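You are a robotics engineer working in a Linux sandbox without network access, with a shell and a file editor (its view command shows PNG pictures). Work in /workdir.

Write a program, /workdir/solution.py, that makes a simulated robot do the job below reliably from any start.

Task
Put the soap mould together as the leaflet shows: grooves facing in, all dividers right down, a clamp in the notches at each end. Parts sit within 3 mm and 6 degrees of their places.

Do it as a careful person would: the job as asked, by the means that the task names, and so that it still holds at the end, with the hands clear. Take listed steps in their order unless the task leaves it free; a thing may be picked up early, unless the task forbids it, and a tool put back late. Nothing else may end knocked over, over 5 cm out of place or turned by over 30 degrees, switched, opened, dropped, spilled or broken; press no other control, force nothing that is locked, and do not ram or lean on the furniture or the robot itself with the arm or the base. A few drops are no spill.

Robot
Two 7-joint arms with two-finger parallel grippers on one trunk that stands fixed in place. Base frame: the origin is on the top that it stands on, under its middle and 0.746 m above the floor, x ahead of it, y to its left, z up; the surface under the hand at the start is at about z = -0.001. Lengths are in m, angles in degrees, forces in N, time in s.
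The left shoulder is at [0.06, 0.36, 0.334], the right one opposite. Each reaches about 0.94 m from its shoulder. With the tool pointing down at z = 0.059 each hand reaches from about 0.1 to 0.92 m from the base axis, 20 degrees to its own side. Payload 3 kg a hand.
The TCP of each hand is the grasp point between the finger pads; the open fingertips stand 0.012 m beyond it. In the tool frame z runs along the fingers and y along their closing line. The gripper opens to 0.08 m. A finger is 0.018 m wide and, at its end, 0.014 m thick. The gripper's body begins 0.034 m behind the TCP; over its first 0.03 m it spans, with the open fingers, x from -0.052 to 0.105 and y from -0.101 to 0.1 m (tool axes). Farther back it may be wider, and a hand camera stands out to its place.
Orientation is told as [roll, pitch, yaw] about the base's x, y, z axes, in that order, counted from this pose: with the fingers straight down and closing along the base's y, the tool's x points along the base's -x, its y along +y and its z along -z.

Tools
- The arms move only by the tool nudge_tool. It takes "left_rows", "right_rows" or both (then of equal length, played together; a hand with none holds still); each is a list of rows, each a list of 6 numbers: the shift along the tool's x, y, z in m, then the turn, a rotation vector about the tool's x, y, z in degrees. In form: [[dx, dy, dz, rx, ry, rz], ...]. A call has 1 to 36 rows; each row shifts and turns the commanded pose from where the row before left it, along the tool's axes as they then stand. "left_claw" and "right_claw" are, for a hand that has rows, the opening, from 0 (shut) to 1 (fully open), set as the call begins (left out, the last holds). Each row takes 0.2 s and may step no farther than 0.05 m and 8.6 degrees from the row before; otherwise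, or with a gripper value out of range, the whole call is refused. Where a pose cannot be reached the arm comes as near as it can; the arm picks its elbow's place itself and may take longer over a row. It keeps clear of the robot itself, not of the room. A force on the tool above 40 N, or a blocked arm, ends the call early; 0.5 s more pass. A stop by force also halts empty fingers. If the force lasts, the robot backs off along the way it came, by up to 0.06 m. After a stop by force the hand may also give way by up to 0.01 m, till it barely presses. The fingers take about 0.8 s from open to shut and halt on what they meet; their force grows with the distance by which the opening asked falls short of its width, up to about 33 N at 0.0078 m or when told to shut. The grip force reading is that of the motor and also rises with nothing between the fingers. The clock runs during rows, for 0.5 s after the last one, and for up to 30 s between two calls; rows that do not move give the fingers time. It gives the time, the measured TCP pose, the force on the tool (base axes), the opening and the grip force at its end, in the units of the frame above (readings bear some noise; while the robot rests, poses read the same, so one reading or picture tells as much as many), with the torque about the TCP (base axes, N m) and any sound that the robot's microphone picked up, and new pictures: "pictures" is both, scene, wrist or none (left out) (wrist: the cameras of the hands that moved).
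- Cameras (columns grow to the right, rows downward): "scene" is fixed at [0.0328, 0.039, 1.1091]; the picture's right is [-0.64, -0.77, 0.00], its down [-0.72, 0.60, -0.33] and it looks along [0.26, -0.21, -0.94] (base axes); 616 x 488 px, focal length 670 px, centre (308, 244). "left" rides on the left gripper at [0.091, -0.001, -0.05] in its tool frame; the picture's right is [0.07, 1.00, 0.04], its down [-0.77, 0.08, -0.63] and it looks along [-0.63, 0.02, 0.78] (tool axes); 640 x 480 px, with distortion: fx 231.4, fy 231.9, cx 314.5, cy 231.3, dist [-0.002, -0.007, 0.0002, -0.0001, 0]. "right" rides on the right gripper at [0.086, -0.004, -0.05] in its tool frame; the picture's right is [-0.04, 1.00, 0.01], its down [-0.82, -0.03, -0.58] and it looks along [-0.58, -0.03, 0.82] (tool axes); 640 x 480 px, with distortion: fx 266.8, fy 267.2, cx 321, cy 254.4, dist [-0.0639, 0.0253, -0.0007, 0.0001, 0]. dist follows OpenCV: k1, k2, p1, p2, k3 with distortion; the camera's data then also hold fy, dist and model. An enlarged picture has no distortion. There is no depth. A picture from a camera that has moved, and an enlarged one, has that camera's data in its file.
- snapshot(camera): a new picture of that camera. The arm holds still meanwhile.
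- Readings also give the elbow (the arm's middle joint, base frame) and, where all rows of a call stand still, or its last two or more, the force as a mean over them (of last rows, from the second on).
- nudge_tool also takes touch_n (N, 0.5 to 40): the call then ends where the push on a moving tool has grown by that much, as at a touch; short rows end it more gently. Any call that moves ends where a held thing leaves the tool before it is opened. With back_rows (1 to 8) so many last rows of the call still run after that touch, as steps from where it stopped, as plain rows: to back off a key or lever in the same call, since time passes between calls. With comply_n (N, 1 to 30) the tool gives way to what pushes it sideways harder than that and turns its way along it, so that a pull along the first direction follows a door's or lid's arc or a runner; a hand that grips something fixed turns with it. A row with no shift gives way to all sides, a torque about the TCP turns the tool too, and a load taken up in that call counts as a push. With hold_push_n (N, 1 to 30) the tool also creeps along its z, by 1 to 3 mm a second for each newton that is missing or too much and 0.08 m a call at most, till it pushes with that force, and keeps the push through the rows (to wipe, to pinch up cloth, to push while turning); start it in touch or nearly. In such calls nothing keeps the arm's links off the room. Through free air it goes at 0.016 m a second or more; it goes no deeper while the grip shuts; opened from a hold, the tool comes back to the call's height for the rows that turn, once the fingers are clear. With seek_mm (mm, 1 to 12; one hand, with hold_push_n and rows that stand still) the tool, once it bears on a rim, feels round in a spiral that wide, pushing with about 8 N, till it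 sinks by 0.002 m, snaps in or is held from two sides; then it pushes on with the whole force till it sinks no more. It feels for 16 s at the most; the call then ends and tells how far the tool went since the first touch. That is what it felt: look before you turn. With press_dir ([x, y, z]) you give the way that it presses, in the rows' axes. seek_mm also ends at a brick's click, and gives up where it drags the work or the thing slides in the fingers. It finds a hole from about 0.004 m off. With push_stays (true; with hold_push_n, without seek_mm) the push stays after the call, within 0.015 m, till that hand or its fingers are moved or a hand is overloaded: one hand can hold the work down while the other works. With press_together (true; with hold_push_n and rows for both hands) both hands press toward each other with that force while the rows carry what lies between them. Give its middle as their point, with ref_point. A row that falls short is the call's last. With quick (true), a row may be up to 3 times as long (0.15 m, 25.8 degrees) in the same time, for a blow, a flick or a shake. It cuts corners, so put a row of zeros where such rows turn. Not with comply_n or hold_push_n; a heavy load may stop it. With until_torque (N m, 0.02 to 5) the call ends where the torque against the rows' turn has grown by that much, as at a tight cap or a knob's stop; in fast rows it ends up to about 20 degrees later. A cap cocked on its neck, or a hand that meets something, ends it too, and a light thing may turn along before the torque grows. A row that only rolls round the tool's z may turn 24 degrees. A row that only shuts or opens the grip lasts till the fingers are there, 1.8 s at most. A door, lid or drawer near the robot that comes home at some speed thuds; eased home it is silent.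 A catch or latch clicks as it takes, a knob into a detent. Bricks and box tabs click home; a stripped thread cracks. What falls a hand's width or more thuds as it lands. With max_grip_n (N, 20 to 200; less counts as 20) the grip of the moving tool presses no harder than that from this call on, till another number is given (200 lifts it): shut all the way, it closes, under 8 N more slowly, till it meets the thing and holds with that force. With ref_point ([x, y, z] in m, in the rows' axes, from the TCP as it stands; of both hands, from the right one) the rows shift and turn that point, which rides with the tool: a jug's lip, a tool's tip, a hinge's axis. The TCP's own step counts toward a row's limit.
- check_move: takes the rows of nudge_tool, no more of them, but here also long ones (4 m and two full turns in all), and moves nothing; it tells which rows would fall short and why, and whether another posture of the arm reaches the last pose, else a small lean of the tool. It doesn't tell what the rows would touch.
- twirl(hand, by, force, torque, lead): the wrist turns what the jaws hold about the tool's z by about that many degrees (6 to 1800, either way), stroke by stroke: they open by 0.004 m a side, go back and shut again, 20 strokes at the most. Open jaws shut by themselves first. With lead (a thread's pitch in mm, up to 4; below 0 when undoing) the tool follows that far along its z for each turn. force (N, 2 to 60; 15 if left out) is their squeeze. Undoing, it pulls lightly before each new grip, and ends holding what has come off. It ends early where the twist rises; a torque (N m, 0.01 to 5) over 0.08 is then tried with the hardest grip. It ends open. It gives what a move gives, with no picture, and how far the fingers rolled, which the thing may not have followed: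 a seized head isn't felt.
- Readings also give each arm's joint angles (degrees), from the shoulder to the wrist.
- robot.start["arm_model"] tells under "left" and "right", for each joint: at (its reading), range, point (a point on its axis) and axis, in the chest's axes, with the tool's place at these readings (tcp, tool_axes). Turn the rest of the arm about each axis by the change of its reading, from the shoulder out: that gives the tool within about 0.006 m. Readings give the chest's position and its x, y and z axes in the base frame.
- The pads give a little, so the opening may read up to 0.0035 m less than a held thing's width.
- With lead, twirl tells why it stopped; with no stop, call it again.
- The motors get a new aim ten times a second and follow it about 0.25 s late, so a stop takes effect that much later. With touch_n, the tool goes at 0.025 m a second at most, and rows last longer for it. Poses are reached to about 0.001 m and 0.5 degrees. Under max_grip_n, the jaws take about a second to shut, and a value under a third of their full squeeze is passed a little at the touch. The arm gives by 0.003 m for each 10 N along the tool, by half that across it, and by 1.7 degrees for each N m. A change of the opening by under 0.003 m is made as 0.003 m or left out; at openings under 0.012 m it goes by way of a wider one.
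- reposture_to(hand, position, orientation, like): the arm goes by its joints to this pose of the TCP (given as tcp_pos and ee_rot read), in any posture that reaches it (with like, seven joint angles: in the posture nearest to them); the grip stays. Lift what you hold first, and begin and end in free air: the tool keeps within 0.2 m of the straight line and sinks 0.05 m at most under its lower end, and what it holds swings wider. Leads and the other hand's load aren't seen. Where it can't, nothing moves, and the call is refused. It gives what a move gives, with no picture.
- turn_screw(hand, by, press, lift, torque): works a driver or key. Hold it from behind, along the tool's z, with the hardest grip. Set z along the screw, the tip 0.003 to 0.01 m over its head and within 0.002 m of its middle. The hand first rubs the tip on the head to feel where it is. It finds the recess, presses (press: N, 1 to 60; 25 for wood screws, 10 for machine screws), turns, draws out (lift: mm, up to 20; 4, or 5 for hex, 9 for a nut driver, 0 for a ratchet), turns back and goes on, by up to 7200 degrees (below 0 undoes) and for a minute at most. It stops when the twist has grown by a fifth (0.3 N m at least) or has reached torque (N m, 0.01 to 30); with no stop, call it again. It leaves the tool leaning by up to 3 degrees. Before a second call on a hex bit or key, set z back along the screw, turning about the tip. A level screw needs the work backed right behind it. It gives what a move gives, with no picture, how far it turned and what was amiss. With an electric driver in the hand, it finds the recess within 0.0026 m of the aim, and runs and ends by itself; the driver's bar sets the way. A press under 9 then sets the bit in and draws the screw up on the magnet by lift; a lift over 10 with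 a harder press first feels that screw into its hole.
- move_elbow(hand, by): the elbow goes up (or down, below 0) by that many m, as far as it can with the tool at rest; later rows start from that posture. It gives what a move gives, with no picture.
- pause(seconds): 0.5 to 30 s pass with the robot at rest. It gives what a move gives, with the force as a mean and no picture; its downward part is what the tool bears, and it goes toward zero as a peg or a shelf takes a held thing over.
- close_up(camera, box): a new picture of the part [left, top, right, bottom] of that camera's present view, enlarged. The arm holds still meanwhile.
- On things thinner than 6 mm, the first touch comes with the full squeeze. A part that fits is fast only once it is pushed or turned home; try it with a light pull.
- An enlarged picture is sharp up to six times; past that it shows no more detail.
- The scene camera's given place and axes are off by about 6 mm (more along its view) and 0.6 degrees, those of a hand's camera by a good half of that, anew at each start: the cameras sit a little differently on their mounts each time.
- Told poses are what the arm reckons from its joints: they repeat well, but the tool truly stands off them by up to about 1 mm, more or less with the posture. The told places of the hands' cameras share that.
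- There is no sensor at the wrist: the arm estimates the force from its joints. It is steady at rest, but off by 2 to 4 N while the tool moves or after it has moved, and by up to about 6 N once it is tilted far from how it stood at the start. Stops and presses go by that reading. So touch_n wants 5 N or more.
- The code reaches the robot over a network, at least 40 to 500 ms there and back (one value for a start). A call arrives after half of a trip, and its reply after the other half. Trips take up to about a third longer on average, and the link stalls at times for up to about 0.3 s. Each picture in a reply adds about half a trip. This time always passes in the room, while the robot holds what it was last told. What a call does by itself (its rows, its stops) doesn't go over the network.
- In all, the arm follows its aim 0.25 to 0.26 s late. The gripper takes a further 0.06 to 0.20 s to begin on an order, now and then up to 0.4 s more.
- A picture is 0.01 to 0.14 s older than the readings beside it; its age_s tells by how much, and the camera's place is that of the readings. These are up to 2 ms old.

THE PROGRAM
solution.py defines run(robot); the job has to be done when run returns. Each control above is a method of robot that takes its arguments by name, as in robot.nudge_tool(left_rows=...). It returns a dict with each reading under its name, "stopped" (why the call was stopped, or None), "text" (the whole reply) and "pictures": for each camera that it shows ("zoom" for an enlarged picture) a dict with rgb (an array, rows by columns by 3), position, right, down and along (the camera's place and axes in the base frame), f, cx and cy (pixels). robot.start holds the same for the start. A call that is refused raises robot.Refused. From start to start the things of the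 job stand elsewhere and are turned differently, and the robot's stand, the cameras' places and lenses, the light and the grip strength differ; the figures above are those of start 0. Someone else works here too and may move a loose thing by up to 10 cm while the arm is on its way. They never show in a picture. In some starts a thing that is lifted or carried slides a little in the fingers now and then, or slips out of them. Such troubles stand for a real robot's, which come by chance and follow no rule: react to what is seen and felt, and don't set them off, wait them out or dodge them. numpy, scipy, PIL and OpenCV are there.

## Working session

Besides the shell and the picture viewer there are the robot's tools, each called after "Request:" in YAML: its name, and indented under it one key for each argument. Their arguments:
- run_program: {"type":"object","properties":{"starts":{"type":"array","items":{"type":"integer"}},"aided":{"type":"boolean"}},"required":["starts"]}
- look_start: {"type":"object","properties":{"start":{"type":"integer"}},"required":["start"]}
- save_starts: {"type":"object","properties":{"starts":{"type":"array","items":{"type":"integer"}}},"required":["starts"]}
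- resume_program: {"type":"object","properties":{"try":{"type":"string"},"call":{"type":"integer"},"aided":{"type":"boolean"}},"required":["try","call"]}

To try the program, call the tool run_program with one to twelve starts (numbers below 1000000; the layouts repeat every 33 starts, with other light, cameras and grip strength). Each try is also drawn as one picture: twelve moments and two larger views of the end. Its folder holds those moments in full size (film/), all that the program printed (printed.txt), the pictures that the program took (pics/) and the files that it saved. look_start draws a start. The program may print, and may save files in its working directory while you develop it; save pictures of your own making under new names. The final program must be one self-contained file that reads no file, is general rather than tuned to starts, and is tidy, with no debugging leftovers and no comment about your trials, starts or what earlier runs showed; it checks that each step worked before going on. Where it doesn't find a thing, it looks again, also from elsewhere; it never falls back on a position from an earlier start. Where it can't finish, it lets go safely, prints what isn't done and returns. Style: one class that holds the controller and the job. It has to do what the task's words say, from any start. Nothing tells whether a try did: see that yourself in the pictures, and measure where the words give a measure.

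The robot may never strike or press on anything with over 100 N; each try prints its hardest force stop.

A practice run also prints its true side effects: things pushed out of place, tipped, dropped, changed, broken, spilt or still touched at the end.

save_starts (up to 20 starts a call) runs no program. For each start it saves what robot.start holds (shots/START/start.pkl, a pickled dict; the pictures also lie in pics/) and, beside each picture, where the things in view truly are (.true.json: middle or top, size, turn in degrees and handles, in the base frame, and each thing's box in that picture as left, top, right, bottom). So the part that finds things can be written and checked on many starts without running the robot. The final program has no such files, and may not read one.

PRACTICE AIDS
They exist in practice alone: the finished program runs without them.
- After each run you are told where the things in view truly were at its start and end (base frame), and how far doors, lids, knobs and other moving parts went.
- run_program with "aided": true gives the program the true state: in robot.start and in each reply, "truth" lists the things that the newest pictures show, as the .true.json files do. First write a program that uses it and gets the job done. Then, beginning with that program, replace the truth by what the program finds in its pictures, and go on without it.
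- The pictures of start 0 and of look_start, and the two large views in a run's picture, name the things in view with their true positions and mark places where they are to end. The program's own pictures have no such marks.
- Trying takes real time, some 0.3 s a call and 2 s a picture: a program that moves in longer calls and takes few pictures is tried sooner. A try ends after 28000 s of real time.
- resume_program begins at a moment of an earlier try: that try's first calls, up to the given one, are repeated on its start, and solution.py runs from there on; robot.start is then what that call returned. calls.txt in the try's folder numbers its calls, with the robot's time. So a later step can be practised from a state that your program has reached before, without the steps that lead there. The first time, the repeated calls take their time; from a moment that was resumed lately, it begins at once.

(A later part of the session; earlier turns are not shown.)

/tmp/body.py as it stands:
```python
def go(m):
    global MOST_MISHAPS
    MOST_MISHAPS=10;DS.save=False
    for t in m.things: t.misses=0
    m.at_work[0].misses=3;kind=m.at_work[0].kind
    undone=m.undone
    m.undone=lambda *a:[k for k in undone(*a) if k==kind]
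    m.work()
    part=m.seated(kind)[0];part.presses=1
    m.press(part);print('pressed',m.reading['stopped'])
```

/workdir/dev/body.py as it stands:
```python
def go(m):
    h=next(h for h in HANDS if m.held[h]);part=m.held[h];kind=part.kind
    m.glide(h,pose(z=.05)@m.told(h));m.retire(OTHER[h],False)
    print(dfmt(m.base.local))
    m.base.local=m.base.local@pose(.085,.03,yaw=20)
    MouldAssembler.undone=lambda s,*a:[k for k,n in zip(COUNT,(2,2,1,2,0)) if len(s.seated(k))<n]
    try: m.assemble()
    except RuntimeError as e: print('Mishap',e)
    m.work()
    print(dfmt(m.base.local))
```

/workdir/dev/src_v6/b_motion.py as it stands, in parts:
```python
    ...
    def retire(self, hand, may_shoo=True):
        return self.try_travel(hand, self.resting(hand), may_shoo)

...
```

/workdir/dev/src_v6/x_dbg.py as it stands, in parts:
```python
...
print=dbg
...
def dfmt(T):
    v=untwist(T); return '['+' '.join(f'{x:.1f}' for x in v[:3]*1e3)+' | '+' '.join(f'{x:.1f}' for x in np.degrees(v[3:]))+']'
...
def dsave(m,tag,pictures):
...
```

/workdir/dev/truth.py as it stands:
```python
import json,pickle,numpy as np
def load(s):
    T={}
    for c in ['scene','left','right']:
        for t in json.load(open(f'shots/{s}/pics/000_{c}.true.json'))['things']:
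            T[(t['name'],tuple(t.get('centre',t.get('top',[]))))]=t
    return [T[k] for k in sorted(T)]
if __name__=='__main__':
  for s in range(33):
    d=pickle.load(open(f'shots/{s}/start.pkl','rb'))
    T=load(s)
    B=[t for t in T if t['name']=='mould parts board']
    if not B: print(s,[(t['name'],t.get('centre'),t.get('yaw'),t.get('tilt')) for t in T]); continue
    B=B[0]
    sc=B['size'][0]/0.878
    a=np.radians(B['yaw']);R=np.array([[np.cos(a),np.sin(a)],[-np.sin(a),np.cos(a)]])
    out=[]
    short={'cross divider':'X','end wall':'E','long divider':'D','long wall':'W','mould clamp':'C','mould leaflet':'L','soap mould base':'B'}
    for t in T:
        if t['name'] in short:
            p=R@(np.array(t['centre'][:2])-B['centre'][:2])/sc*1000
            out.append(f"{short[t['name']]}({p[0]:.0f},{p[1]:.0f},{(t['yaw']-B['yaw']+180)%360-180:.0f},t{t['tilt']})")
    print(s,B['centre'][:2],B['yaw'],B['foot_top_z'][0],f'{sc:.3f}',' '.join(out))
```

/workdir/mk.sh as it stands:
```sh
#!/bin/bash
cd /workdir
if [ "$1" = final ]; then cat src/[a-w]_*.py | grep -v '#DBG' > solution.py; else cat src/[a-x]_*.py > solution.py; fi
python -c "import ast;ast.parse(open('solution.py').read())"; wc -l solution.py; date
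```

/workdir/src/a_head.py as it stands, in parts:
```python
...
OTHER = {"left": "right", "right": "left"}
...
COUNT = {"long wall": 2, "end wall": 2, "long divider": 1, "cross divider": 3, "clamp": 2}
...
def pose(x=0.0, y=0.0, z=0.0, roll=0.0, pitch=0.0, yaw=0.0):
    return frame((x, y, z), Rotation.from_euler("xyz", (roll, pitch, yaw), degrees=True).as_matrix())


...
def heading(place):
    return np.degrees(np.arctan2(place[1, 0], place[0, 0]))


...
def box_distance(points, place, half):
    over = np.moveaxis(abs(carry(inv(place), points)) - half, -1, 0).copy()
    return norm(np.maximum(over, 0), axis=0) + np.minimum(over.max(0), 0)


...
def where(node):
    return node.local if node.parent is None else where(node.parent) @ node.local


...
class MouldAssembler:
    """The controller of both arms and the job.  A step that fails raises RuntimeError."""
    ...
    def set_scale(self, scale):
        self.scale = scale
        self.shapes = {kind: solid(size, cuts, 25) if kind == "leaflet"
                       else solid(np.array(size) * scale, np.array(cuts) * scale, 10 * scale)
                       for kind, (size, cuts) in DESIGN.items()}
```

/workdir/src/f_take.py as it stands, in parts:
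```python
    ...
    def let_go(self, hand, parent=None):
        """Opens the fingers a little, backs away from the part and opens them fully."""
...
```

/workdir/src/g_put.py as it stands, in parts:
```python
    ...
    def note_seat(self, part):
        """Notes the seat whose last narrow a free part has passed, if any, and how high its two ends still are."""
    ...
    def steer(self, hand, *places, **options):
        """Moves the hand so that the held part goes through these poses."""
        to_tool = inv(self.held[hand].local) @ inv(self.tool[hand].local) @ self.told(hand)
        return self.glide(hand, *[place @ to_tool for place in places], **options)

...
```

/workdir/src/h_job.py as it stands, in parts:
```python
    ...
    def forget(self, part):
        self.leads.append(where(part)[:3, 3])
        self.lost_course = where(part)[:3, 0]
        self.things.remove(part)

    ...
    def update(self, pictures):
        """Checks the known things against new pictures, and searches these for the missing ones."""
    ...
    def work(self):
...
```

```bash
cd /workdir && cat src/x_dbg.py; for f in ghost.py off.py fresh.py res.py topple.py tsum.sh; do echo "== $f"; cat dev/$f; done
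```

```text
import time, pickle, traceback
T0=time.time(); DS=Record(n=0,truth={},calls=0,save=True,miss=np.eye(4),span='')
MOST_MISHAPS=8
import builtins
DS.file=None;DS.recent=[]
def dbg(*a,**k): builtins.print(*a,**k,file=DS.file,flush=True)
print=dbg
def dcheck():
    T={}
    for L in DS.recent[-6:]:
        for t in L: T[t['name'],tuple(np.round(t['centre'],2))]=t
    b=[t for t in T.values() if t['name']=='soap mould base'][-1];m=DS.m
    R=where(m.base)[:3,:3];B=pose(*b['centre'],yaw=b['yaw']);B=min((B,B@pose(yaw=180)),key=lambda X:gap(X,where(m.base))[1])
    B[:3,:3]=R;out=[]
    for s in m.seats:
        W=B@s.ways[0];N={'clamp':'mould clamp'}.get(s.kind,s.kind);c=[t for t in T.values() if t['name']==N]
        if not c: out.append((99,99));continue
        t=min(c,key=lambda t:norm(t['centre']-W[:3,3]));a=t['yaw']+90*(s.kind=='clamp')-np.degrees(np.arctan2(W[1,0],W[0,0]));P=360/len(s.ways)
        out.append((norm(t['centre']-W[:3,3])*1e3,max(t['tilt'],abs((a+P/2)%P-P/2))))
    out=np.array(out);return f"{'OK' if (out<[2.5,4]).all() else 'BAD '+str(out.round().tolist())} {out.max(0).round(1)}"
def dtime(): return f'real {time.time()-T0:.0f} cpu {time.process_time():.0f} call {DS.calls}'
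def dfmt(T):
    v=untwist(T); return '['+' '.join(f'{x:.1f}' for x in v[:3]*1e3)+' | '+' '.join(f'{x:.1f}' for x in np.degrees(v[3:]))+']'
def dtruth(m,t):
    N={'base':'soap mould base','clamp':'mould clamp','leaflet':'mould leaflet'}.get(t.kind,t.kind)
    c=[x for x in DS.truth.values() if x['name']==N]
    if not c: return dfmt(where(t))
    x=min(c,key=lambda x:norm(x['centre']-where(t)[:3,3]))
    P=pose(*x['centre'],yaw=x['yaw']+90*(t.kind=='clamp'),roll=180*(x['tilt']>170))
    if t.kind=='leaflet': P=P@pose(0,-0.02,0.002,roll=-30)
    return 'err'+dfmt(inv(P)@where(t))
def dsave(m,tag,pictures):
    DS.n+=1
    if not DS.save: return DS.n
    P=[Record(**{k:(cv2.imencode('.jpg',v,[cv2.IMWRITE_JPEG_QUALITY,96,cv2.IMWRITE_JPEG_SAMPLING_FACTOR,0x111111])[1] if k=='rgb' else v) for k,v in vars(p).items() if k not in('tint','edginess','segments')}) for p in pictures]
    st={k:v for k,v in vars(m).items() if k not in('robot','shapes','reading','lens')}
    st['reading']={k:v for k,v in m.reading.items() if k!='pictures'}
    st['truth']=DS.recent[-max(1,len(P)):]
    pickle.dump((st,P),open(f'd{DS.n:03d}_{tag}.pkl','wb'))
    return DS.n
class Spy:
    def __init__(s,r): s.r=r; s.start=r.start; s.Refused=r.Refused; s.note(r.start)
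    def note(s,x):
        if x.get('truth') and x.get('pictures'): DS.recent.append([t for t in x['truth'] if 'centre' in t and 'yaw' in t])
        for t in x.get('truth') or []:
            if 'centre' in t and 'yaw' in t: DS.truth[t['name'],tuple(t['centre'])]=t
    def __getattr__(s,n):
        def f(**k):
            DS.calls+=1
            try: x=getattr(s.r,n)(**k)
            except s.r.Refused as e:
                print('!! REFUSED',n,e)
                if n=='reposture_to':
                    m=DS.m;h=k['hand'];row=untwist(inv(m.told(h))@pose(*k['position'],*k['orientation'])@TOOL_DOWN);row[3:]=np.degrees(row[3:])
                    print('   ',h,m.joints(h).round().tolist(),'->',np.round(k['like']).tolist(),'other',m.joints(OTHER[h]).round().tolist(),np.round(k['position'],3),(m.clearance(h,np.linspace(m.joints(h),k['like'],8))[:,1]*1e3).round())
                raise
            s.note(x)
            tx=x['text']
            if n!='close_up' and (x['stopped'] and ('touch_n' not in k or 'left_claw' in k or 'right_claw' in k) or any(w in tx for w in('out of reach','short','sound','thud','left the'))): print('!!',DS.calls,n,x['stopped'],'|',[l[:200] for l in tx.split('\n') if any(w in l for w in('reach','short','ound','thud','left the'))])
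            return x
        return f
def run(robot):
    DS.file=open('dbg.txt','w')
    DS.m=MouldAssembler(Spy(robot))
    try: DS.m.work()
    except Exception: print('\n'.join(l for l in traceback.format_exc().split('\n') if 'File' in l or 'Error' in l))
    print('END',dtime(),dcheck() if DS.recent else '')
== ghost.py
__name__='y'
exec(open('dev/off.py').read());DS.save=False
import json
from PIL import Image
VERB=True
def pics(m,run,ns,hand):
    out=[]
    for n in ns:
        j=json.load(open(f'runs/{run}/pics/{n:03d}_zoom.json'));rgb=np.array(Image.open(f'runs/{run}/pics/{n:03d}_zoom.png').convert('RGB'))
        T=m.camera_of(j)@inv(m.told_mount[hand])
        out.append(Record(rgb=rgb,focal=j['f'],hand=hand,tool=link(T,told=T,slack=slack(.5,.12)),centre=np.array([j['cx'],j['cy']])-.5,hands=[(T,.08)]))
    return out
for seed in range(int(sys.argv[1]),int(sys.argv[2])):
    m,r=state('runs/057_start1986/d048_pick.pkl');m.random=np.random.default_rng(seed)
    m.update(pics(m,'056_start1986',[540,542,544,546,548,550],sys.argv[3]))
    m.update(pics(m,'056_start1986',[553,559,561,563,565,567],'left'))
    print('==',seed,[(bool(t.seat),dfmt(inv(where(m.base))@where(t))) for t in m.things if t.kind=='cross divider'])
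== off.py
import sys,pickle,glob,time
sys.path.insert(0,'dev')
from truth import load
exec(''.join(open(f).read() for f in sorted(glob.glob('src/[a-x]_*.py'))))
print=builtins.print
np.set_printoptions(precision=2,suppress=True,linewidth=170)
NAME={'soap mould base':'base','mould clamp':'clamp','mould leaflet':'leaflet'}
def truths(T):
    out=[]
    for t in T:
        k=NAME.get(t['name'],t['name'])
        if k in DESIGN:
            P=pose(*t['centre'],yaw=t['yaw']+90*(k=='clamp'),roll=180*(t['tilt']>170))
            if k=='leaflet': P=P@pose(0,-0.02,0.002,roll=-30)
            out.append((k,P))
    return out
def terr(k,P,TT):
    c=[Q for kk,Q in TT if kk==k]
    if not c: return 'none'
    Q=min(c,key=lambda Q:norm(Q[:3,3]-P[:3,3]));v=untwist(inv(Q)@P)
    return f'{(v[:3]*1e3).round(1)} {np.degrees(v[3:]).round(1)}'
def survey(d):
    D=pickle.load(open(d+'/survey.pkl','rb'))
    m=MouldAssembler(Record(start=D['start']))
    tools={};P=[]
    for p in D['P']:
        told=p.pop('told');t=tools.setdefault(told.tobytes(),link(told.copy(),told=told,slack=m.tool['left'].slack))
        P.append(Record(tool=t,**p))
    return m,P,truths(load(int(d.split('start')[-1])%33))
def overlay(m,p,things,k=1):
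    im=cv2.resize(p.rgb,None,fx=k,fy=k,interpolation=cv2.INTER_CUBIC)
    for t in things:
        tr=m.trace(p,t,{},np.zeros((1,1)))
        if not tr: continue
        sh=m.shapes[t.kind];ag=m.agreement(tr,0*tr.blur,1.3).max(1)
        e=np.dstack([x.reshape(2,-1) for x in m.project(p,where(t),np.r_[sh.middle-sh.arm*.5,sh.middle+sh.arm*.5])[:2]])[:,tr.piece]
        for a,b,g in zip(*((e+.5)*k-.5),ag): cv2.line(im,np.int32(a*16),np.int32(b*16),(255*(1-g),255*g,0),1,cv2.LINE_AA,4)
    return im[::-1,::-1]
def sheet(ims,cols,name='dev/a.png'):
    ims=list(ims)+[ims[0]*0]*(-len(ims)%cols)
    cv2.imwrite(name,np.vstack([np.hstack(ims[i:i+cols]) for i in range(0,len(ims),cols)])[...,::-1])
def plotlines(L,name='dev/b.png'):
    im=np.zeros((600,1500,3),np.uint8)
    for l in L:
        c=cv2.applyColorMap(np.uint8([[np.clip((l[:,2].mean()+.01)/.09*255,0,255)]]),cv2.COLORMAP_JET)[0,0]
        a,b=np.int32(np.c_[750-l[:,1]*1e3,700-l[:,0]*1e3]*16);cv2.line(im,a,b,c.tolist(),1,cv2.LINE_AA,4)
    cv2.imwrite(name,im)
def state(f):
    st,P=pickle.load(open(glob.glob(f)[0],'rb'))
    m=MouldAssembler.__new__(MouldAssembler);vars(m).update(st);m.set_scale(m.scale)
    for p in P: p.rgb=cv2.imdecode(p.rgb,1)
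    return m,P
== fresh.py
"""python dev/fresh.py body.py : debug build that surveys anew on a resumed try, then go(m)"""
import sys,subprocess
subprocess.run(['./mk.sh'])
open('solution.py','a').write('''
def truth_of(m,names,h='right'):
    return [(np.round(np.array(x['centre'])*1e3).tolist(),x['yaw'],x['tilt']) for x in m.robot.snapshot(camera=h)['truth'] if x['name'] in names]
def run(robot):
    DS.file=open('dbg.txt','w')
    r=Spy(robot);r.start=dict(robot.start,pictures={h:r.snapshot(camera=h)['pictures'][h] for h in HANDS})
    m=DS.m=MouldAssembler(r)
    try:
        m.survey();m.lay_out_seats();go(m)
    except Exception: print(traceback.format_exc()[-1500:])
    print('END',dtime())
'''+open(sys.argv[1]).read())
== res.py
"""python dev/res.py PKLGLOB body.py : solution.py = debug build + embedded state + body (defines go(m))"""
import sys,glob,pickle,base64,zlib,subprocess
subprocess.run(['./mk.sh'])
st,P=pickle.load(open(glob.glob(sys.argv[1])[0],'rb'));st.pop('truth',None)
b=base64.b85encode(zlib.compress(pickle.dumps(st))).decode()
open('solution.py','a').write(f'''
import base64,zlib
STATE={b!r}
def truth_of(m,names,h='right'):
    return [(np.round(np.array(x['centre'])*1e3).tolist(),x['yaw'],x['tilt']) for x in m.robot.snapshot(camera=h)['truth'] if x['name'] in names]
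def run(robot):
    DS.file=open('dbg.txt','w')
    r=Spy(robot);r.start=dict(robot.start,pictures={{h:r.snapshot(camera=h)['pictures'][h] for h in HANDS}})
    m=DS.m=MouldAssembler(r);st=pickle.loads(zlib.decompress(base64.b85decode(STATE)));st.pop('reading')
    vars(m).update(st);m.set_scale(m.scale)
    for h in HANDS: m.note_tool(h,m.told(h))
    try: go(m)
    except Exception: print(traceback.format_exc()[-1500:])
    print('END',dtime())
'''+open(sys.argv[2]).read())
== topple.py

MOST_MISHAPS=22
_fetch=MouldAssembler.fetch;DS.done=set();DS.save=False
def fetch(m,parts,seats):
    try: _fetch(m,parts,seats)
    except RuntimeError:
        DS.save=True;dsave(m,f'state{DS.calls}',[]);DS.save=False;raise
    h=next(h for h in HANDS if m.held[h]);part=m.held[h];kind=part.kind
    rng=np.random.default_rng(int(m.scale*1e7)+len(DS.done))
    if kind in DS.done or len(parts)>1+rng.integers(COUNT[kind]): return
    DS.done.add(kind);m.retire(OTHER[h],False)
    H=pose(*part.home[:3,3],yaw=heading(part.home))
    G=H@pose(rng.normal()*.008,rng.normal()*.01,rng.uniform(.05,.08),roll=rng.normal()*14,pitch=rng.normal()*5,yaw=rng.normal()*5)@inv(H)@part.home
    m.steer(h,G,step=.004,touch_n=7)
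    m.let_go(h);m.forget(part)
    raise RuntimeError('TOPPLED '+kind)
MouldAssembler.fetch=fetch
== tsum.sh
for d in runs/$1_*; do echo "== $d"; grep -E "^(Mishap|DRAG|END|PRESS|!! [0-9]+ \w+ stopped|  File|\w*Error)" $d/dbg.txt | sed "s/np.float64//; s/real.*call/call/; s/^Mishap: //; s/ | [-0-9. ]*\]/]/g" | cut -c1-130 | uniq -c | sed 's/^ *1 //' | tr '\n' ';'; echo; done
```

```bash
cd /workdir && export OPENBLAS_NUM_THREADS=1 && python - <<'E'
s=open('dev/off.py').read()
s=s.replace("vars(m).update(st);m.set_scale(m.scale)\n","vars(m).update(st);m.set_scale(m.scale);m.least_evidence=38\n")
open('dev/off.py','w').write(s)
s=open('dev/res.py').read()
s=s.replace("vars(m).update(st);m.set_scale(m.scale)\n","vars(m).update(st);m.set_scale(m.scale)\n    for t in m.things: t.misses=getattr(t,'misses',0)\n")
open('dev/res.py','w').write(s)
E
cat > dev/topple.py <<'E'

MOST_MISHAPS=22
_fetch=MouldAssembler.fetch;_draw=MouldAssembler.draw_out;DS.done=set();DS.save=False
def draw_out(m,h):
    DS.home=where(m.held[h]);return _draw(m,h)
def fetch(m,parts,seats):
    try: h=_fetch(m,parts,seats)
    except RuntimeError:
        DS.save=True;dsave(m,f'state{DS.calls}',[]);DS.save=False;raise
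    part=m.held[h];kind=part.kind
    rng=np.random.default_rng(int(m.scale*1e7)+len(DS.done))
    if kind in DS.done or len(parts)>1+rng.integers(COUNT[kind]): return h
    DS.done.add(kind);m.retire(OTHER[h],False)
    H=pose(*DS.home[:3,3],yaw=heading(DS.home))
    G=H@pose(rng.normal()*.008,rng.normal()*.01,rng.uniform(.05,.08),roll=rng.normal()*14,pitch=rng.normal()*5,yaw=rng.normal()*5)@inv(H)@DS.home
    m.steer(h,G,step=.004,touch_n=7)
    m.let_go(h);m.forget(part)
    raise RuntimeError('TOPPLED '+kind)
MouldAssembler.fetch=fetch;MouldAssembler.draw_out=draw_out
E
time python dev/ghost.py 0 3 right 2>&1 | cut -c1-220
```

```text
update 1 6 base:51/22 long w:47/0 cross :19/277 clamp:86/252 clamp:74/250
  choose cross divider [140, 106]
found cross divider 0.85 0.85 309.0 [300.6 -249.3 23.2 | -1.9 82.5 -157.1] ev 140
update 2 6 base:59/474 cross :89/148 long w:76/482 cross :88/158 long w:75/492 long d:75/262 end wa:85/132 end wa:85/159 cross :79/3
== 0 [(True, '[47.1 0.3 35.5 | 0.1 -0.2 -89.8]'), (True, '[0.4 0.0 35.6 | -0.7 -0.6 89.8]'), (False, '[94.5 -350.6 6.6 | -9.1 78.4 -150.2]')]
update 3 6 base:52/22 long w:45/0 cross :19/277 clamp:86/252 clamp:74/250
  choose cross divider [140, 106]
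found cross divider 0.85 0.85 309.0 [300.6 -249.3 23.2 | -1.9 82.5 -157.1] ev 140
update 4 6 base:59/472 cross :89/148 long w:76/482 cross :88/158 long w:75/492 long d:75/262 end wa:85/132 end wa:85/159 cross :79/3
== 1 [(True, '[47.1 0.3 35.5 | 0.1 -0.2 -89.8]'), (True, '[0.4 0.0 35.6 | -0.7 -0.6 89.8]'), (False, '[94.5 -350.6 6.5 | -9.1 78.4 -150.2]')]
update 5 6 base:52/22 long w:45/0 cross :19/277 clamp:86/252 clamp:74/250
  choose cross divider [140, 106]
found cross divider 0.85 0.85 309.0 [300.6 -249.3 23.2 | -1.9 82.5 -157.1] ev 140
update 6 6 base:59/472 cross :89/148 long w:76/482 cross :88/158 long w:75/492 long d:75/262 end wa:85/132 end wa:85/159 cross :79/3
== 2 [(True, '[47.1 0.3 35.5 | 0.1 -0.2 -89.8]'), (True, '[0.4 0.0 35.6 | -0.7 -0.6 89.8]'), (False, '[94.5 -350.6 6.5 | -9.1 78.4 -150.2]')]
real	0m5.679s
user	0m5.555s
sys	0m0.104s
```

```bash
cd /workdir && sed -n 670,715p runs/056_start1986/calls.txt | cut -c1-140; cat runs/056_start1986/printed.txt | uniq -c | head -40; wc -l runs/056_start1986/calls.txt
```

```text
670 931.7 s close_up
671 935.0 s reposture_to
672 935.1 s close_up
673 940.5 s reposture_to
674 943.4 s reposture_to
675 945.9 s reposture_to
676 947.9 s nudge_tool
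677 949.1 s nudge_tool
678 950.4 s nudge_tool
679 951.7 s nudge_tool
680 953.2 s nudge_tool
681 956.6 s reposture_to
682 956.8 s close_up
683 960.8 s nudge_tool
684 962.7 s nudge_tool
685 963.9 s nudge_tool
686 965.8 s nudge_tool
687 967.5 s nudge_tool
688 973.7 s nudge_tool
689 975.0 s nudge_tool
690 976.4 s nudge_tool
691 977.5 s nudge_tool
692 979.0 s nudge_tool
693 979.9 s nudge_tool
694 981.2 s nudge_tool
695 982.0 s nudge_tool
696 984.1 s reposture_to
697 986.2 s reposture_to
698 989.1 s reposture_to
699 989.3 s close_up
700 992.6 s reposture_to
701 992.7 s close_up
702 994.6 s reposture_to
703 994.8 s close_up
704 996.5 s reposture_to
705 996.7 s close_up
706 1004.0 s reposture_to
707 1004.1 s close_up
708 1011.2 s reposture_to
709 1011.4 s close_up
710 1018.5 s reposture_to
711 1022.7 s reposture_to
712 1022.9 s close_up
713 1026.5 s reposture_to
714 1029.8 s reposture_to
715 1029.9 s close_up
      1 Mishap: the end wall has shifted in the fingers
      1 Mishap: the end wall can't be brought to its place as it was held
      1 Mishap: the cross divider is not where it was
      1 Mishap: the cross divider doesn't go in
     26 Mishap: the long wall can't be brought to its place as it was held
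      1 Not done: long wall, end wall, long divider, cross divider, clamp
1919 runs/056_start1986/calls.txt
```

```bash
cd /workdir && cat > dev/body.py <<'E'
def go(m):
    global MOST_MISHAPS
    MOST_MISHAPS=12
    for t in m.things:
        if t.kind in COUNT: m.note_seat(t); print(t.kind,bool(t.seat),dfmt(inv(where(m.base))@where(t)))
    m.snags=[s for s in m.snags if box_distance(s[0][:3,3][None],where(m.base),m.shapes['base'].half)[0]>0.01]
    m.work()
E
python dev/fresh.py dev/body.py
```

```text
1845 solution.py
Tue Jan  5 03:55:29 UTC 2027
```

Request:
resume_program:
  try: "056_start1986"
  call: 697
  aided: true

```text
start 1986: the program ran to its end; ended at 2993 s after 1116 calls; force stops 0; side effects: none; picture: runs/058_start1986/film.png
truly, at the start (base frame, m): soap mould base middle [0.263, 0.112, 0.017], turned 171.0 degrees; long wall middle [0.279, 0.384, 0.033], turned 93.0 degrees; end wall middle [0.273, -0.106, 0.029], turned 3.0 degrees; mould clamp middle [0.273, -0.294, 0.022], turned -76.0 degrees; long wall middle [0.23, 0.382, 0.033], turned -87.0 degrees; end wall middle [0.275, -0.146, 0.029], turned -177.0 degrees; mould clamp middle [0.246, -0.368, 0.016], turned 138.0 degrees; long divider middle [0.336, 0.377, 0.034], turned -87.0 degrees; cross divider middle [0.277, -0.183, 0.034], turned 3.0 degrees; cross divider middle [0.279, -0.218, 0.034], turned 3.0 degrees; cross divider middle [0.301, -0.247, 0.033], turned 1.0 degrees; mould leaflet middle [0.526, 0.089, 0.13], turned -87.0 degrees; carboy pump middle [0.921, 0.074, 0.259], slid to -0.0 (shut 0.0, open 0.03); mould parts board middle [0.294, 0.078, 0.008], turned -87.0 degrees; lantern button middle [0.842, -0.47, 0.161], slid to -0.0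 (shut 0.0, open 0.005)
truly, at the end (base frame, m): soap mould base middle [0.267, 0.112, 0.017], turned 170.0 degrees; long wall middle [0.255, 0.047, 0.043], turned -9.0 degrees; end wall middle [0.362, 0.097, 0.048], turned 80.0 degrees; mould clamp middle [0.273, -0.294, 0.022], turned -76.0 degrees; long wall middle [0.277, 0.179, 0.044], turned 171.0 degrees; end wall middle [0.172, 0.129, 0.046], turned -100.0 degrees; mould clamp middle [0.245, -0.368, 0.016], turned 138.0 degrees; long divider middle [0.266, 0.113, 0.052], turned -9.0 degrees; cross divider middle [0.266, 0.113, 0.052], turned 80.0 degrees; cross divider middle [0.22, 0.12, 0.052], turned -100.0 degrees; cross divider middle [0.301, -0.249, 0.023], turned 3.0 degrees
truly, parts that move: carboy pump slides from 0 (shut) to 30 (open) mm: -0 at the start, -0 to -0 on the way, -0 at the end; lantern button slides from 0 (shut) to 5 (open) mm: -0 at the start, -0 to -0 on the way, -0 at the end; emergency lamp crank turns from 0 (shut) to 360 (open) degrees: 0 at the start, 0 to 0 on the way, 0 at the end
```

```bash
cd /workdir && grep -v "^   m \|^over\|^IN\|^DOWN" runs/058_start1986/dbg.txt | cut -c1-190 | head -120
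```

```text
base [0.09 0.09 0.04 0.12 0.09 0.07] (np.float64(0.35536349022022007), np.float64(3172.0), 'err[-0.5 -2.7 -2.0 | -1.5 1.1 -179.6]')
leaflet [0.67 0.23 0.25 0.67 0.15 0.14] (np.float64(0.8101133117848388), np.float64(476.0), 'err[-3.5 1.5 -2.7 | -0.1 0.1 -0.2]')
  choose long wall [221, 44, 13, 186]
found long wall 0.57 0.57 1269.5 err[0.5 3.5 -3.0 | 6.7 -0.6 0.6] ev 221
  choose clamp [124, -46]
found clamp 0.57 0.57 560.0 err[-3.3 -1.6 -0.2 | -6.5 0.6 -179.5] ev 125
  choose long wall [252, 86, 19, 189]
found long wall 0.55 0.55 1552.5 err[-1.0 -3.7 -3.3 | 0.3 0.8 -0.2] ev 252
  choose end wall [102, 90]
found end wall 0.52 0.57 537.5 err[-3.0 0.5 -1.9 | -0.2 -0.2 0.4] ev 99
  choose clamp [81, -80]
found clamp 0.48 0.48 597.0 err[1.7 2.7 -1.4 | 0.4 -0.1 0.4] ev 81
  choose cross divider [-56, -73]
found cross divider 0.33 0.3 696.5 err[-21.2 -109.3 -34.1 | 0.3 1.3 11.5] ev -68
  choose cross divider [-57, -54]
found cross divider 0.31 0.3 667.0 err[0.2 -17.2 -14.1 | -174.8 0.4 -0.2] ev -54
  choose cross divider [-58, -58]
found cross divider 0.3 0.3 824.5 err[-88.7 -125.8 -35.0 | 18.4 -177.7 -4.0] ev -64
scale 0.9880988788974743 [-1.6  0.2 -3.4  7.7 -0.2  2.1] [-4.7 -1.5 -3.2 -2.3 -1.9  5.9]
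  choose cross divider [307, 236]
found cross divider 0.82 0.82 735.0 err[-0.9 -0.4 -1.1 | -0.4 -83.4 159.2] ev 307
  choose cross divider [296]
found cross divider 0.78 0.8 714.5 err[-0.3 0.3 -1.4 | 1.7 0.1 -0.4] ev 296
  choose cross divider [371, 275]
found cross divider 0.76 0.8 930.0 err[0.2 -0.2 -1.5 | 38.0 103.6 -105.3] ev 371
  choose end wall [251, 204]
found end wall 0.59 0.66 709.0 err[-0.6 -0.7 -1.4 | -1.0 -0.1 0.1] ev 250
  choose clamp [178, -30]
found clamp 0.55 0.7 499.0 err[-0.8 -0.3 -1.7 | 0.0 -0.0 -179.7] ev 178
   base 0.5 err[-0.7 0.8 -1.7 | -1.1 0.1 -179.7]
   leaflet 0.81 err[-3.5 1.5 -2.7 | -0.1 0.1 -0.2]
   long wall 0.7 err[0.3 -0.2 -2.3 | 6.4 -0.6 0.4]
   clamp 0.66 err[0.6 -0.9 -0.9 | -6.4 -0.7 -179.6]
   long wall 0.64 err[-0.9 0.0 -2.6 | 0.0 0.6 -0.3]
   end wall 0.68 err[0.3 0.1 -2.6 | 0.3 0.1 0.2]
   cross divider 0.82 err[-0.9 -0.4 -1.1 | -0.4 -83.4 159.2]
   cross divider 0.8 err[-0.3 0.3 -1.4 | 1.7 0.1 -0.4]
   cross divider 0.8 err[0.2 -0.2 -1.5 | 38.0 103.6 -105.3]
   end wall 0.66 err[-0.6 -0.7 -1.4 | -1.0 -0.1 0.1]
   clamp 0.7 err[-0.8 -0.3 -1.7 | 0.0 -0.0 -179.7]
long wall False [0.6 -69.3 26.3 | 6.5 0.1 0.0]
clamp False [58.2 -477.0 -1.5 | 2.9 -2.9 57.9]
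long wall False [6.0 70.6 34.1 | 0.1 -0.0 179.3]
end wall False [-93.9 2.8 30.3 | -0.2 0.5 -93.1]
cross divider False [92.9 -350.9 5.0 | -9.2 78.7 -149.7]
cross divider False [2.8 2.5 35.2 | 0.9 -0.6 -92.7]
cross divider False [50.8 -10.7 51.6 | -39.3 83.6 -39.3]
end wall False [102.3 3.3 30.0 | -0.1 -0.3 89.7]
clamp False [72.9 -400.0 3.6 | -0.9 0.3 -156.1]
update 2 6 base:66/428 long w:74/563 long w:79/552 end wa:76/208 cross :85/197 cross :85/235 end wa:71/164
  choose long divider [93]
found long divider 0.49 0.8 229.5 err[0.5 -0.5 -1.7 | -1.2 -0.5 -0.7] ev 93
FETCH cross divider left 16.8 clock 1157.9 real 1207 cpu 49 call 95
grasp 3 left cross divider 0.95 50.5 [-1.9 0.5 0.1 | -0.3 0.1 0.0]
  grip [-53.2 -10.5 0.0 | 90.0 0.0 0.0] 0 short [0.5 0.3 3.0 | 0.2 0.2 -0.3]
  width 0.0503 0.0514 31.4 [2.2, 0.8, 0.2]
  pull 0.2 [ 1.2  1.2 -0.8]
ASIDE cross divider left 43 [436.5 509.7 2.2 | -70.7 67.1 -67.2] real 1238 cpu 50 call 107
update 4 6 base:63/16 long w:94/3 cross :94/276
update 5 6 base:68/426 long w:75/564 clamp:89/2 long w:79/595 end wa:82/186 cross :84/45 cross :91/178 cross :56/11 end wa:83/152 clamp:66/16 long d:80/328
FETCH cross divider right 0.9 clock 1249.0 real 1278 cpu 52 call 140
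grasp 6 right cross divider 0.95 36.0 [0.3 -0.3 0.0 | 0.1 0.0 0.1]
  grip [19.8 0.0 18.7 | 0.0 0.0 180.0] 0 short [-0.6 0.0 -0.4 | 0.3 0.1 -0.4]
  width 0.0026 0.003 32.3 [0.1, 0.2, 2.7]
  pull 2.7 [-1.6 -0.2 -1.3]
ASIDE cross divider right 28 [476.5 -330.8 31.3 | -0.1 0.1 2.5] real 1313 cpu 52 call 152
update 7 6 base:39/1 clamp:77/80 cross :81/159 cross :84/274 clamp:73/109
update 8 6 base:68/408 long w:73/566 long w:76/664 end wa:83/174 cross :75/26 end wa:79/162 long d:81/368
FETCH long divider right 0.1 clock 1345.4 real 1358 cpu 54 call 188
grasp 9 right long divider 0.8 58.5 [0.2 -0.3 0.6 | -0.6 -0.2 0.0]
  grip [0.0 0.0 18.7 | 0.0 0.0 180.0] 0 short [-0.1 -0.2 0.7 | -0.1 0.3 0.1]
  width 0.0026 0.003 31.9 [0.6, 2.4, 1.9]
  pull 1.9 [ 0.2 -0.4  0.5]
ASIDE long divider right 19 [352.1 364.9 31.6 | -0.1 0.2 -177.2] real 1402 cpu 54 call 200
update 10 6 base:59/160 long w:78/28 long w:76/155 end wa:51/15 cross :88/222 end wa:92/15 long d:23/460
  choose long divider [176, 94]
found long divider 0.8 0.8 435.5 err[-0.7 0.2 -1.6 | -0.4 -127.3 126.8] ev 175
update 11 6 base:67/484 long w:77/614 long w:77/610 end wa:86/221 cross :80/31 cross :83/2 cross :63/10 end wa:84/210 clamp:84/2 long d:92/51
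FETCH end wall right 0.0 clock 1446.3 real 1450 cpu 58 call 237
grasp 12 right end wall 0.88 29.5 [0.1 0.4 0.0 | 0.1 -0.1 -0.0]
  grip [0.0 0.0 13.8 | 0.0 0.0 0.0] 0 short [-0.5 -0.7 0.4 | -0.4 0.0 0.0]
  width 0.01 0.0099 31.9 [-0.3, -1.7, 3.6]
  pull 3.6 [-1.9 -2.  -0.1]
ASIDE end wall right 16 [469.8 -190.2 25.8 | 0.2 -0.2 2.7] real 1489 cpu 58 call 250
update 13 6 base:61/83 long w:62/22 clamp:70/7 cross :85/203 cross :86/280 end wa:76/239 clamp:78/68
update 14 6 base:70/570 long w:75/620 long w:79/654 end wa:90/214 cross :69/14 long d:92/72
FETCH end wall right 0.0 clock 1539.0 real 1531 cpu 60 call 284
grasp 15 right end wall 0.89 33.0 [-0.2 -0.3 0.6 | 0.2 -0.1 0.1]
  grip [0.0 0.0 13.8 | 0.0 0.0 0.0] 0 short [0.2 0.1 -0.5 | -0.2 -0.0 -0.3]
  width 0.01 0.0099 32.0 [-0.1, -2.2, 3.0]
  pull 3.0 [-0.4 -0.2  1.2]
ASIDE end wall right 10 [472.6 -260.4 26.3 | -0.2 -0.3 2.8] real 1575 cpu 60 call 297
update 16 6 clamp:79/76 end wa:80/280 cross :84/204 cross :85/288 end wa:78/268 clamp:77/102
update 17 6 base:67/618 long w:75/564 long w:79/668 cross :72/5 clamp:53/2 long d:83/28
FETCH long wall right 0.1 clock 1643.8 real 1623 cpu 62 call 332
grasp 18 right long wall 0.71 82.0 [-0.0 -0.2 0.5 | 0.4 0.1 0.1]
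  grip [0.0 0.0 17.7 | 0.0 0.0 0.0] 0 short [0.4 -0.4 0.6 | 0.3 0.0 0.0]
  width 0.0118 0.0119 31.9 [-0.5, -1.2, 1.3]
  pull 1.3 [-1.1 -2.1 -0.9]
  choose long wall [35, 10, 4, 17]
SEAT True [[-0.3, -0.2, 0.3], [-0.3, -0.2, -0.6]]
FETCH end wall right 0.0 clock 1690.6 real 1686 cpu 64 call 372
grasp 24 right end wall 0.65 44.0 [-0.2 0.0 -0.3 | 0.1 0.2 0.0]
  grip [0.0 0.0 13.8 | 0.0 0.0 0.0] 0 short [-0.5 0.6 0.4 | -0.0 0.2 -0.3]
  width 0.01 0.0099 32.2 [0.1, -0.6, 1.6]
  pull 1.6 [ 0.4 -1.4 -0.1]
  choose end wall [24, 18]
SEAT True [[0.5, 0.0, -0.8], [0.5, 0.6, 0.2]]
FETCH end wall right 1.7 clock 1742.0 real 1763 cpu 66 call 418
grasp 31 right end wall 0.6 44.0 [-0.0 -0.1 -0.3 | -0.3 -0.0 0.0]
  grip [-37.5 0.0 13.8 | 0.0 0.0 0.0] 0 short [-0.0 -0.6 -0.4 | 0.1 0.1 -0.3]
  width 0.01 0.0099 32.0 [0.3, -1.5, 2.9]
  pull 2.9 [-0.4 -0.3 -0.4]
  choose end wall [28, 17]
SEAT True [[-0.4, 0.3, -0.0], [-0.4, 0.6, -0.4]]
FETCH long divider left 15.8 clock 1797.4 real 1835 cpu 71 call 459
grasp 37 left long divider 0.87 76.0 [-0.3 -0.0 0.5 | -0.1 -0.0 -0.2]
  grip [48.0 -10.5 0.0 | 0.0 -127.3 127.3] 0 short [0.7 0.3 -2.7 | 0.2 0.0 -0.1]
  width 0.0507 0.0514 31.9 [0.5, -0.2, -0.8]
  pull -0.8 [ 1.4  1.3 -1.6]
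```

View /workdir/runs/058_start1986/film.png

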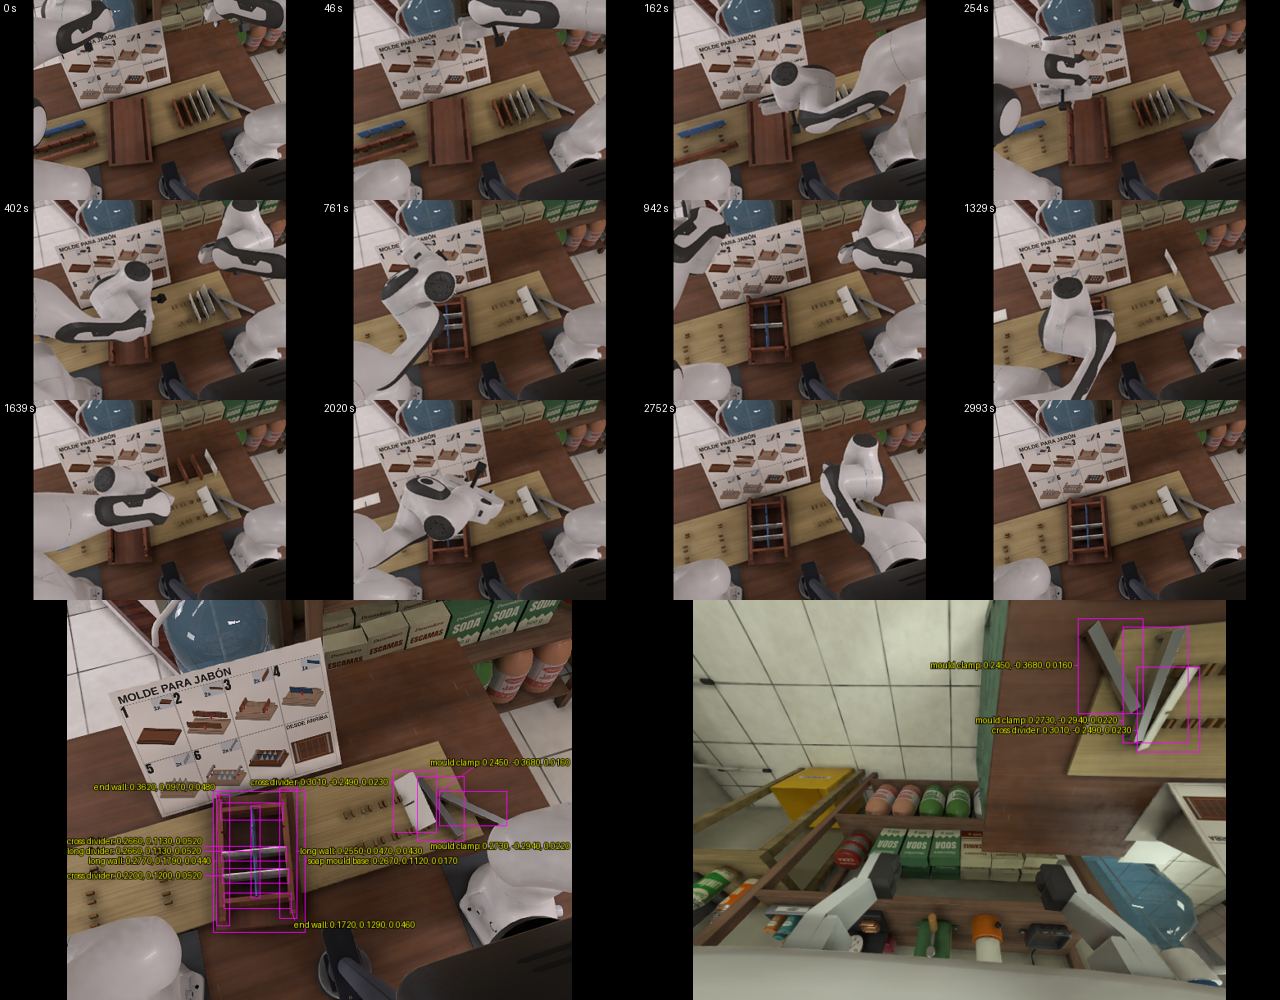

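```bash
cd /workdir && grep -v "^   m \|^over\|^IN\|^DOWN" runs/058_start1986/dbg.txt | cut -c1-190 | tail -n +121
```

```text
HANDOVER long divider left [[33.0, -25.0, -0.0, 147.0, 50.0, 77.0, 21.0], [29.0, -11.0, -7.0, 143.0, 69.0, 70.0, -175.0]] real 1857 cpu 74 call 468
grasp 38 right long divider 0.81 133.0 [-0.6 -0.9 -0.6 | 0.1 0.7 0.3]
  grip [-67.2 0.0 18.7 | 0.0 0.0 0.0] 0 short [0.3 0.5 0.5 | 0.1 -0.0 -0.2]
  width 0.003 0.003 32.2 [-1.6, -0.7, 3.1]
  choose long divider [36, 21]
SEAT True [[0.7, -0.6, -0.5], [0.7, -1.2, -0.4]]
FETCH cross divider right 0.8 clock 1885.4 real 1951 cpu 78 call 513
grasp 44 right cross divider 0.83 48.5 [0.2 0.1 -0.0 | 0.1 0.1 -0.1]
  grip [19.8 0.0 18.7 | 0.0 0.0 180.0] 0 short [0.1 -0.2 -0.3 | -0.0 -0.0 -0.1]
  width 0.003 0.003 32.1 [-1.1, -2.0, 1.7]
  pull 1.7 [-0.7 -2.1  0.7]
  choose cross divider [37, 28]
SEAT True [[0.5, -0.6, -0.3], [0.5, -0.6, -0.1]]
FETCH cross divider left 21.9 clock 1941.0 real 2047 cpu 82 call 564
grasp 52 left cross divider 0.98 49.0 [-0.9 -0.4 -1.0 | 0.3 0.2 -0.1]
  grip [53.2 -10.5 0.0 | 0.0 -127.3 127.3] 0 short [0.2 -0.3 -13.3 | -0.1 -0.0 0.2]
  width 0.0566 0.0514 0.1 [0.8, -0.5, -0.7]
Mishap: the fingers missed the cross divider
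    real 2061 cpu 83 call 573
update 53 6 base:60/19 cross :7/275
  choose cross divider [81, 55]
found cross divider 0.69 0.69 275.0 err[-0.8 -0.7 -2.5 | 0.2 -126.4 127.5] ev 81
update 54 6 base:58/566 long w:77/538 long w:74/540 end wa:84/164 cross :77/26 cross :93/162 end wa:87/160 clamp:86/2 long d:76/332 cross :62/18
FETCH cross divider left 21.4 clock 2023.3 real 2106 cpu 87 call 606
grasp 55 left cross divider 0.97 49.0 [-0.8 -0.6 0.2 | 0.1 -0.3 0.0]
  grip [-53.2 -10.5 0.0 | 90.0 0.0 0.0] 0 short [-0.6 0.5 -2.2 | 0.0 0.0 -0.3]
  width 0.0503 0.0514 32.2 [2.3, -0.1, -0.7]
  pull -0.7 [ 1.8  1.1 -0.3]
HANDOVER cross divider left [[42.0, -10.0, -2.0, 149.0, 53.0, 48.0, -111.0], [11.0, 12.0, -2.0, 126.0, 53.0, 110.0, -21.0]] real 2125 cpu 89 call 616
grasp 56 right cross divider 0.59 100.0 [1.0 0.1 -0.2 | 0.2 -0.1 0.2]
  grip [41.5 0.0 20.4 | 31.3 0.0 177.3] 0 short [-0.0 0.5 0.2 | -0.1 -0.1 -0.4]
  width 0.003 0.003 31.6 [-2.6, -0.1, 3.1]
  choose cross divider [39, 27]
SEAT True [[-0.9, -1.1, -0.6], [-0.9, -0.7, 0.2]]
FETCH cross divider left 36.7 clock 2111.0 real 2242 cpu 93 call 671
grasp 64 left cross divider 0.91 53.5 [-1.2 0.7 -0.4 | 1.0 -0.1 -0.2]
  grip [-53.2 0.0 20.4 | 0.0 -20.0 0.0] 56 short [-0.1 1.1 -6.2 | -0.2 -0.2 0.0]
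  width 0.0218 0.003 0.3 [2.3, -0.7, -0.6]
Mishap: the fingers missed the cross divider
    real 2256 cpu 93 call 680
update 65 6 base:57/46 long w:45/2 clamp:81/242 cross :86/308 clamp:77/232
update 66 6 base:59/500 long w:75/496 long w:73/501 end wa:85/154 cross :68/20 cross :93/166 end wa:85/154 long d:75/290 cross :90/152
FETCH cross divider left 36.5 clock 2205.2 real 2306 cpu 97 call 720
grasp 67 left cross divider 0.92 54.5 [-1.3 0.9 -0.3 | 0.1 0.3 0.1]
  grip [41.5 0.0 19.7 | 0.0 10.0 0.0] 55 short [0.5 1.0 -9.6 | -0.4 0.3 0.3]
  width 0.0207 0.003 0.0 [2.4, 0.7, 1.1]
Mishap: the fingers missed the cross divider
    real 2315 cpu 97 call 726
update 68 6 base:66/10 clamp:86/256 cross :87/309 clamp:79/230
update 69 6 base:55/407 long w:73/484 long w:71/500 end wa:82/160 cross :71/9 cross :93/164 end wa:86/148 long d:76/297 cross :90/156
FETCH cross divider left 52.2 clock 2281.1 real 2359 cpu 100 call 764
grasp 70 left cross divider 0.92 54.5 [-1.3 0.4 -0.5 | 0.5 0.4 0.2]
  grip [41.5 0.0 19.7 | 0.0 10.0 0.0] 55 short [1.0 0.5 -9.0 | -0.3 0.0 0.1]
  width 0.0215 0.003 0.0 [4.4, -1.4, -0.2]
Mishap: the fingers missed the cross divider
    real 2376 cpu 101 call 773
update 71 6 base:50/44 clamp:83/254 cross :86/308 clamp:76/232
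update 72 6 base:55/472 long w:74/524 long w:72/506 end wa:91/163 cross :93/160 end wa:86/152 long d:76/301 cross :92/165
DRAG cross divider ('left', np.float64(0.3), '[332.5 -246.8 35.0 | 0.0 0.0 92.7]', '[-30.0 -1.4 0.0 | 0.0 0.0 0.0]') real 2419 cpu 107 call 811
  touch [-0.1 -0.1 -8.3 | 0.0 0.0 0.3] [ 3.4  0.  -0.8] stopped in row 14 (left hand): the force on the tool changed by as much as was asked; the commanded pose now lies on the row's line, a
  short [-0.5 -3.5 -7.1 | 0.1 0.1 -0.2] [7.6 4.1 4.6]
Mishap: no hand could take the cross divider as it lay
    real 2438 cpu 107 call 819
update 73 6 base:58/39 long w:81/8 clamp:83/258 clamp:61/263
  choose cross divider [135, 103]
found cross divider 0.84 0.84 308.0 err[0.2 -0.8 -1.5 | 57.5 -0.3 -0.2] ev 135
update 74 6 base:56/455 long w:74/514 long w:72/476 end wa:76/159 cross :93/162 end wa:87/155 clamp:96/0 long d:71/306 cross :89/163 cross :76/30
Mishap: no hand could take the cross divider as it lay
    real 2481 cpu 111 call 856
update 75 6 base:48/40 clamp:82/248 clamp:71/232 cross :86/310
update 76 6 base:55/458 long w:76/510 clamp:89/2 long w:73/520 end wa:73/158 cross :93/156 end wa:84/144 clamp:68/20 long d:73/285 cross :92/159 cross :83/45
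FETCH cross divider left 47.7 clock 2534.3 real 2525 cpu 114 call 891
grasp 77 left cross divider 0.91 53.5 [0.1 -0.8 -0.4 | -1.4 0.2 -0.0]
  grip [53.2 0.0 20.6 | 49.6 0.0 173.0] -58 short [0.3 0.4 -4.9 | -0.2 0.2 -0.1]
  width 0.0233 0.003 0.1 [3.1, 0.6, 0.2]
Mishap: the fingers missed the cross divider
    real 2537 cpu 114 call 898
update 78 6 base:62/12 long w:92/2 clamp:78/239 clamp:77/228 cross :86/309
update 79 6 base:54/517 long w:75/520 long w:71/496 end wa:86/168 cross :93/168 end wa:87/159 long d:74/306 cross :94/168
DRAG cross divider ('left', np.float64(3.6), '[300.2 -248.9 35.1 | 0.0 0.0 92.7]', '[20.2 22.2 0.0 | 0.0 0.0 0.0]') real 2585 cpu 119 call 935
  touch [-0.0 -0.1 -7.9 | 0.0 0.0 0.0] [ 3.3 -1.3  1.3] stopped in row 13 (left hand): the force on the tool changed by as much as was asked; the commanded pose now lies on the row's line, a
  short [1.2 1.7 2.9 | -0.0 0.1 0.1] [-1.6 -2.9  2.8]
Mishap: no hand could take the cross divider as it lay
    real 2599 cpu 119 call 941
update 80 6 base:67/21 clamp:84/250 clamp:65/260
  choose cross divider [142, 111]
found cross divider 0.85 0.85 315.0 err[0.4 -0.5 -1.5 | 55.4 -0.2 -0.2] ev 142
update 81 6 base:56/490 long w:75/506 long w:72/500 end wa:85/160 cross :92/166 end wa:87/158 long d:75/300 cross :93/151 cross :75/20
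FETCH cross divider left 50.5 clock 2707.4 real 2641 cpu 123 call 977
grasp 82 left cross divider 0.89 54.5 [-0.5 0.1 -0.3 | 0.5 -0.2 -0.1]
  grip [-41.5 0.0 20.4 | 0.0 20.0 0.0] -55 short [-0.1 -0.7 -12.6 | -0.0 0.1 0.1]
  width 0.0215 0.003 0.0 [1.6, -0.1, 0.3]
Mishap: the fingers missed the cross divider
    real 2653 cpu 123 call 986
update 83 6 base:66/24 long w:61/4 clamp:83/231 clamp:72/234 cross :87/316
update 84 6 base:55/492 long w:74/504 long w:74/498 end wa:79/154 cross :93/166 end wa:87/158 clamp:66/2 long d:72/299 cross :86/162 cross :79/10
FETCH cross divider left 59.5 clock 2788.8 real 2695 cpu 127 call 1021
grasp 85 left cross divider 0.9 53.5 [0.4 -0.5 -0.1 | 0.1 0.2 -0.1]
  grip [53.2 0.0 20.6 | 49.6 0.0 173.0] -55 short [-0.2 0.9 -5.3 | -0.2 -0.1 0.0]
  width 0.0215 0.003 0.0 [0.6, 1.1, -2.2]
Mishap: the fingers missed the cross divider
    real 2707 cpu 127 call 1028
update 86 6 base:62/6 clamp:83/241 clamp:81/230 cross :86/309
update 87 6 base:52/436 long w:72/512 long w:72/520 end wa:82/150 cross :93/170 end wa:83/164 long d:76/302 cross :92/154 cross :77/22
FETCH cross divider left 90.2 clock 2874.0 real 2754 cpu 131 call 1065
grasp 88 left cross divider 0.91 54.5 [0.5 -0.0 -0.6 | -0.4 -0.1 -0.2]
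  grip [-42.6 0.0 19.7 | 0.0 -10.0 0.0] -56 short [-0.4 -0.2 -8.4 | 0.2 0.0 -0.1]
  width 0.0215 0.003 0.0 [4.1, -1.3, -0.4]
Mishap: the fingers missed the cross divider
    real 2764 cpu 131 call 1071
update 89 6 base:47/20 long w:93/0 clamp:84/250 clamp:76/233 cross :86/316
update 90 6 base:56/458 long w:75/530 long w:70/502 end wa:90/160 cross :92/166 end wa:86/155 long d:74/292 cross :93/160
DRAG cross divider ('left', np.float64(0.8), '[332.5 -246.9 35.1 | -0.0 -0.0 -177.3]', '[-1.4 30.0 0.0 | 0.0 0.0 -0.0]') real 2810 cpu 136 call 1103
  touch [0.2 0.3 -11.2 | 0.0 0.2 -0.1] [0.4 0.1 1.7] stopped in row 10 (left hand): the force on the tool changed by as much as was asked; the commanded pose now lies on the row's line, as f
  short [1.1 0.4 1.2 | 0.0 0.2 -0.1] [ 1.8 -1.2  1.1]
Mishap: no hand could take the cross divider as it lay
    real 2827 cpu 136 call 1111
base None; leaflet None; long wall [-0.5 -0.2 -0.5 | -0.3 0.0 0.1]; clamp None; long wall [0.6 -0.4 -0.3 | 0.1 0.0 -0.0]; end wall [-0.2 -0.6 -0.3 | -0.9 0.0 -0.1]; cross divider [0.1 -0.2 -
END real 2834 cpu 136 call 1116
```

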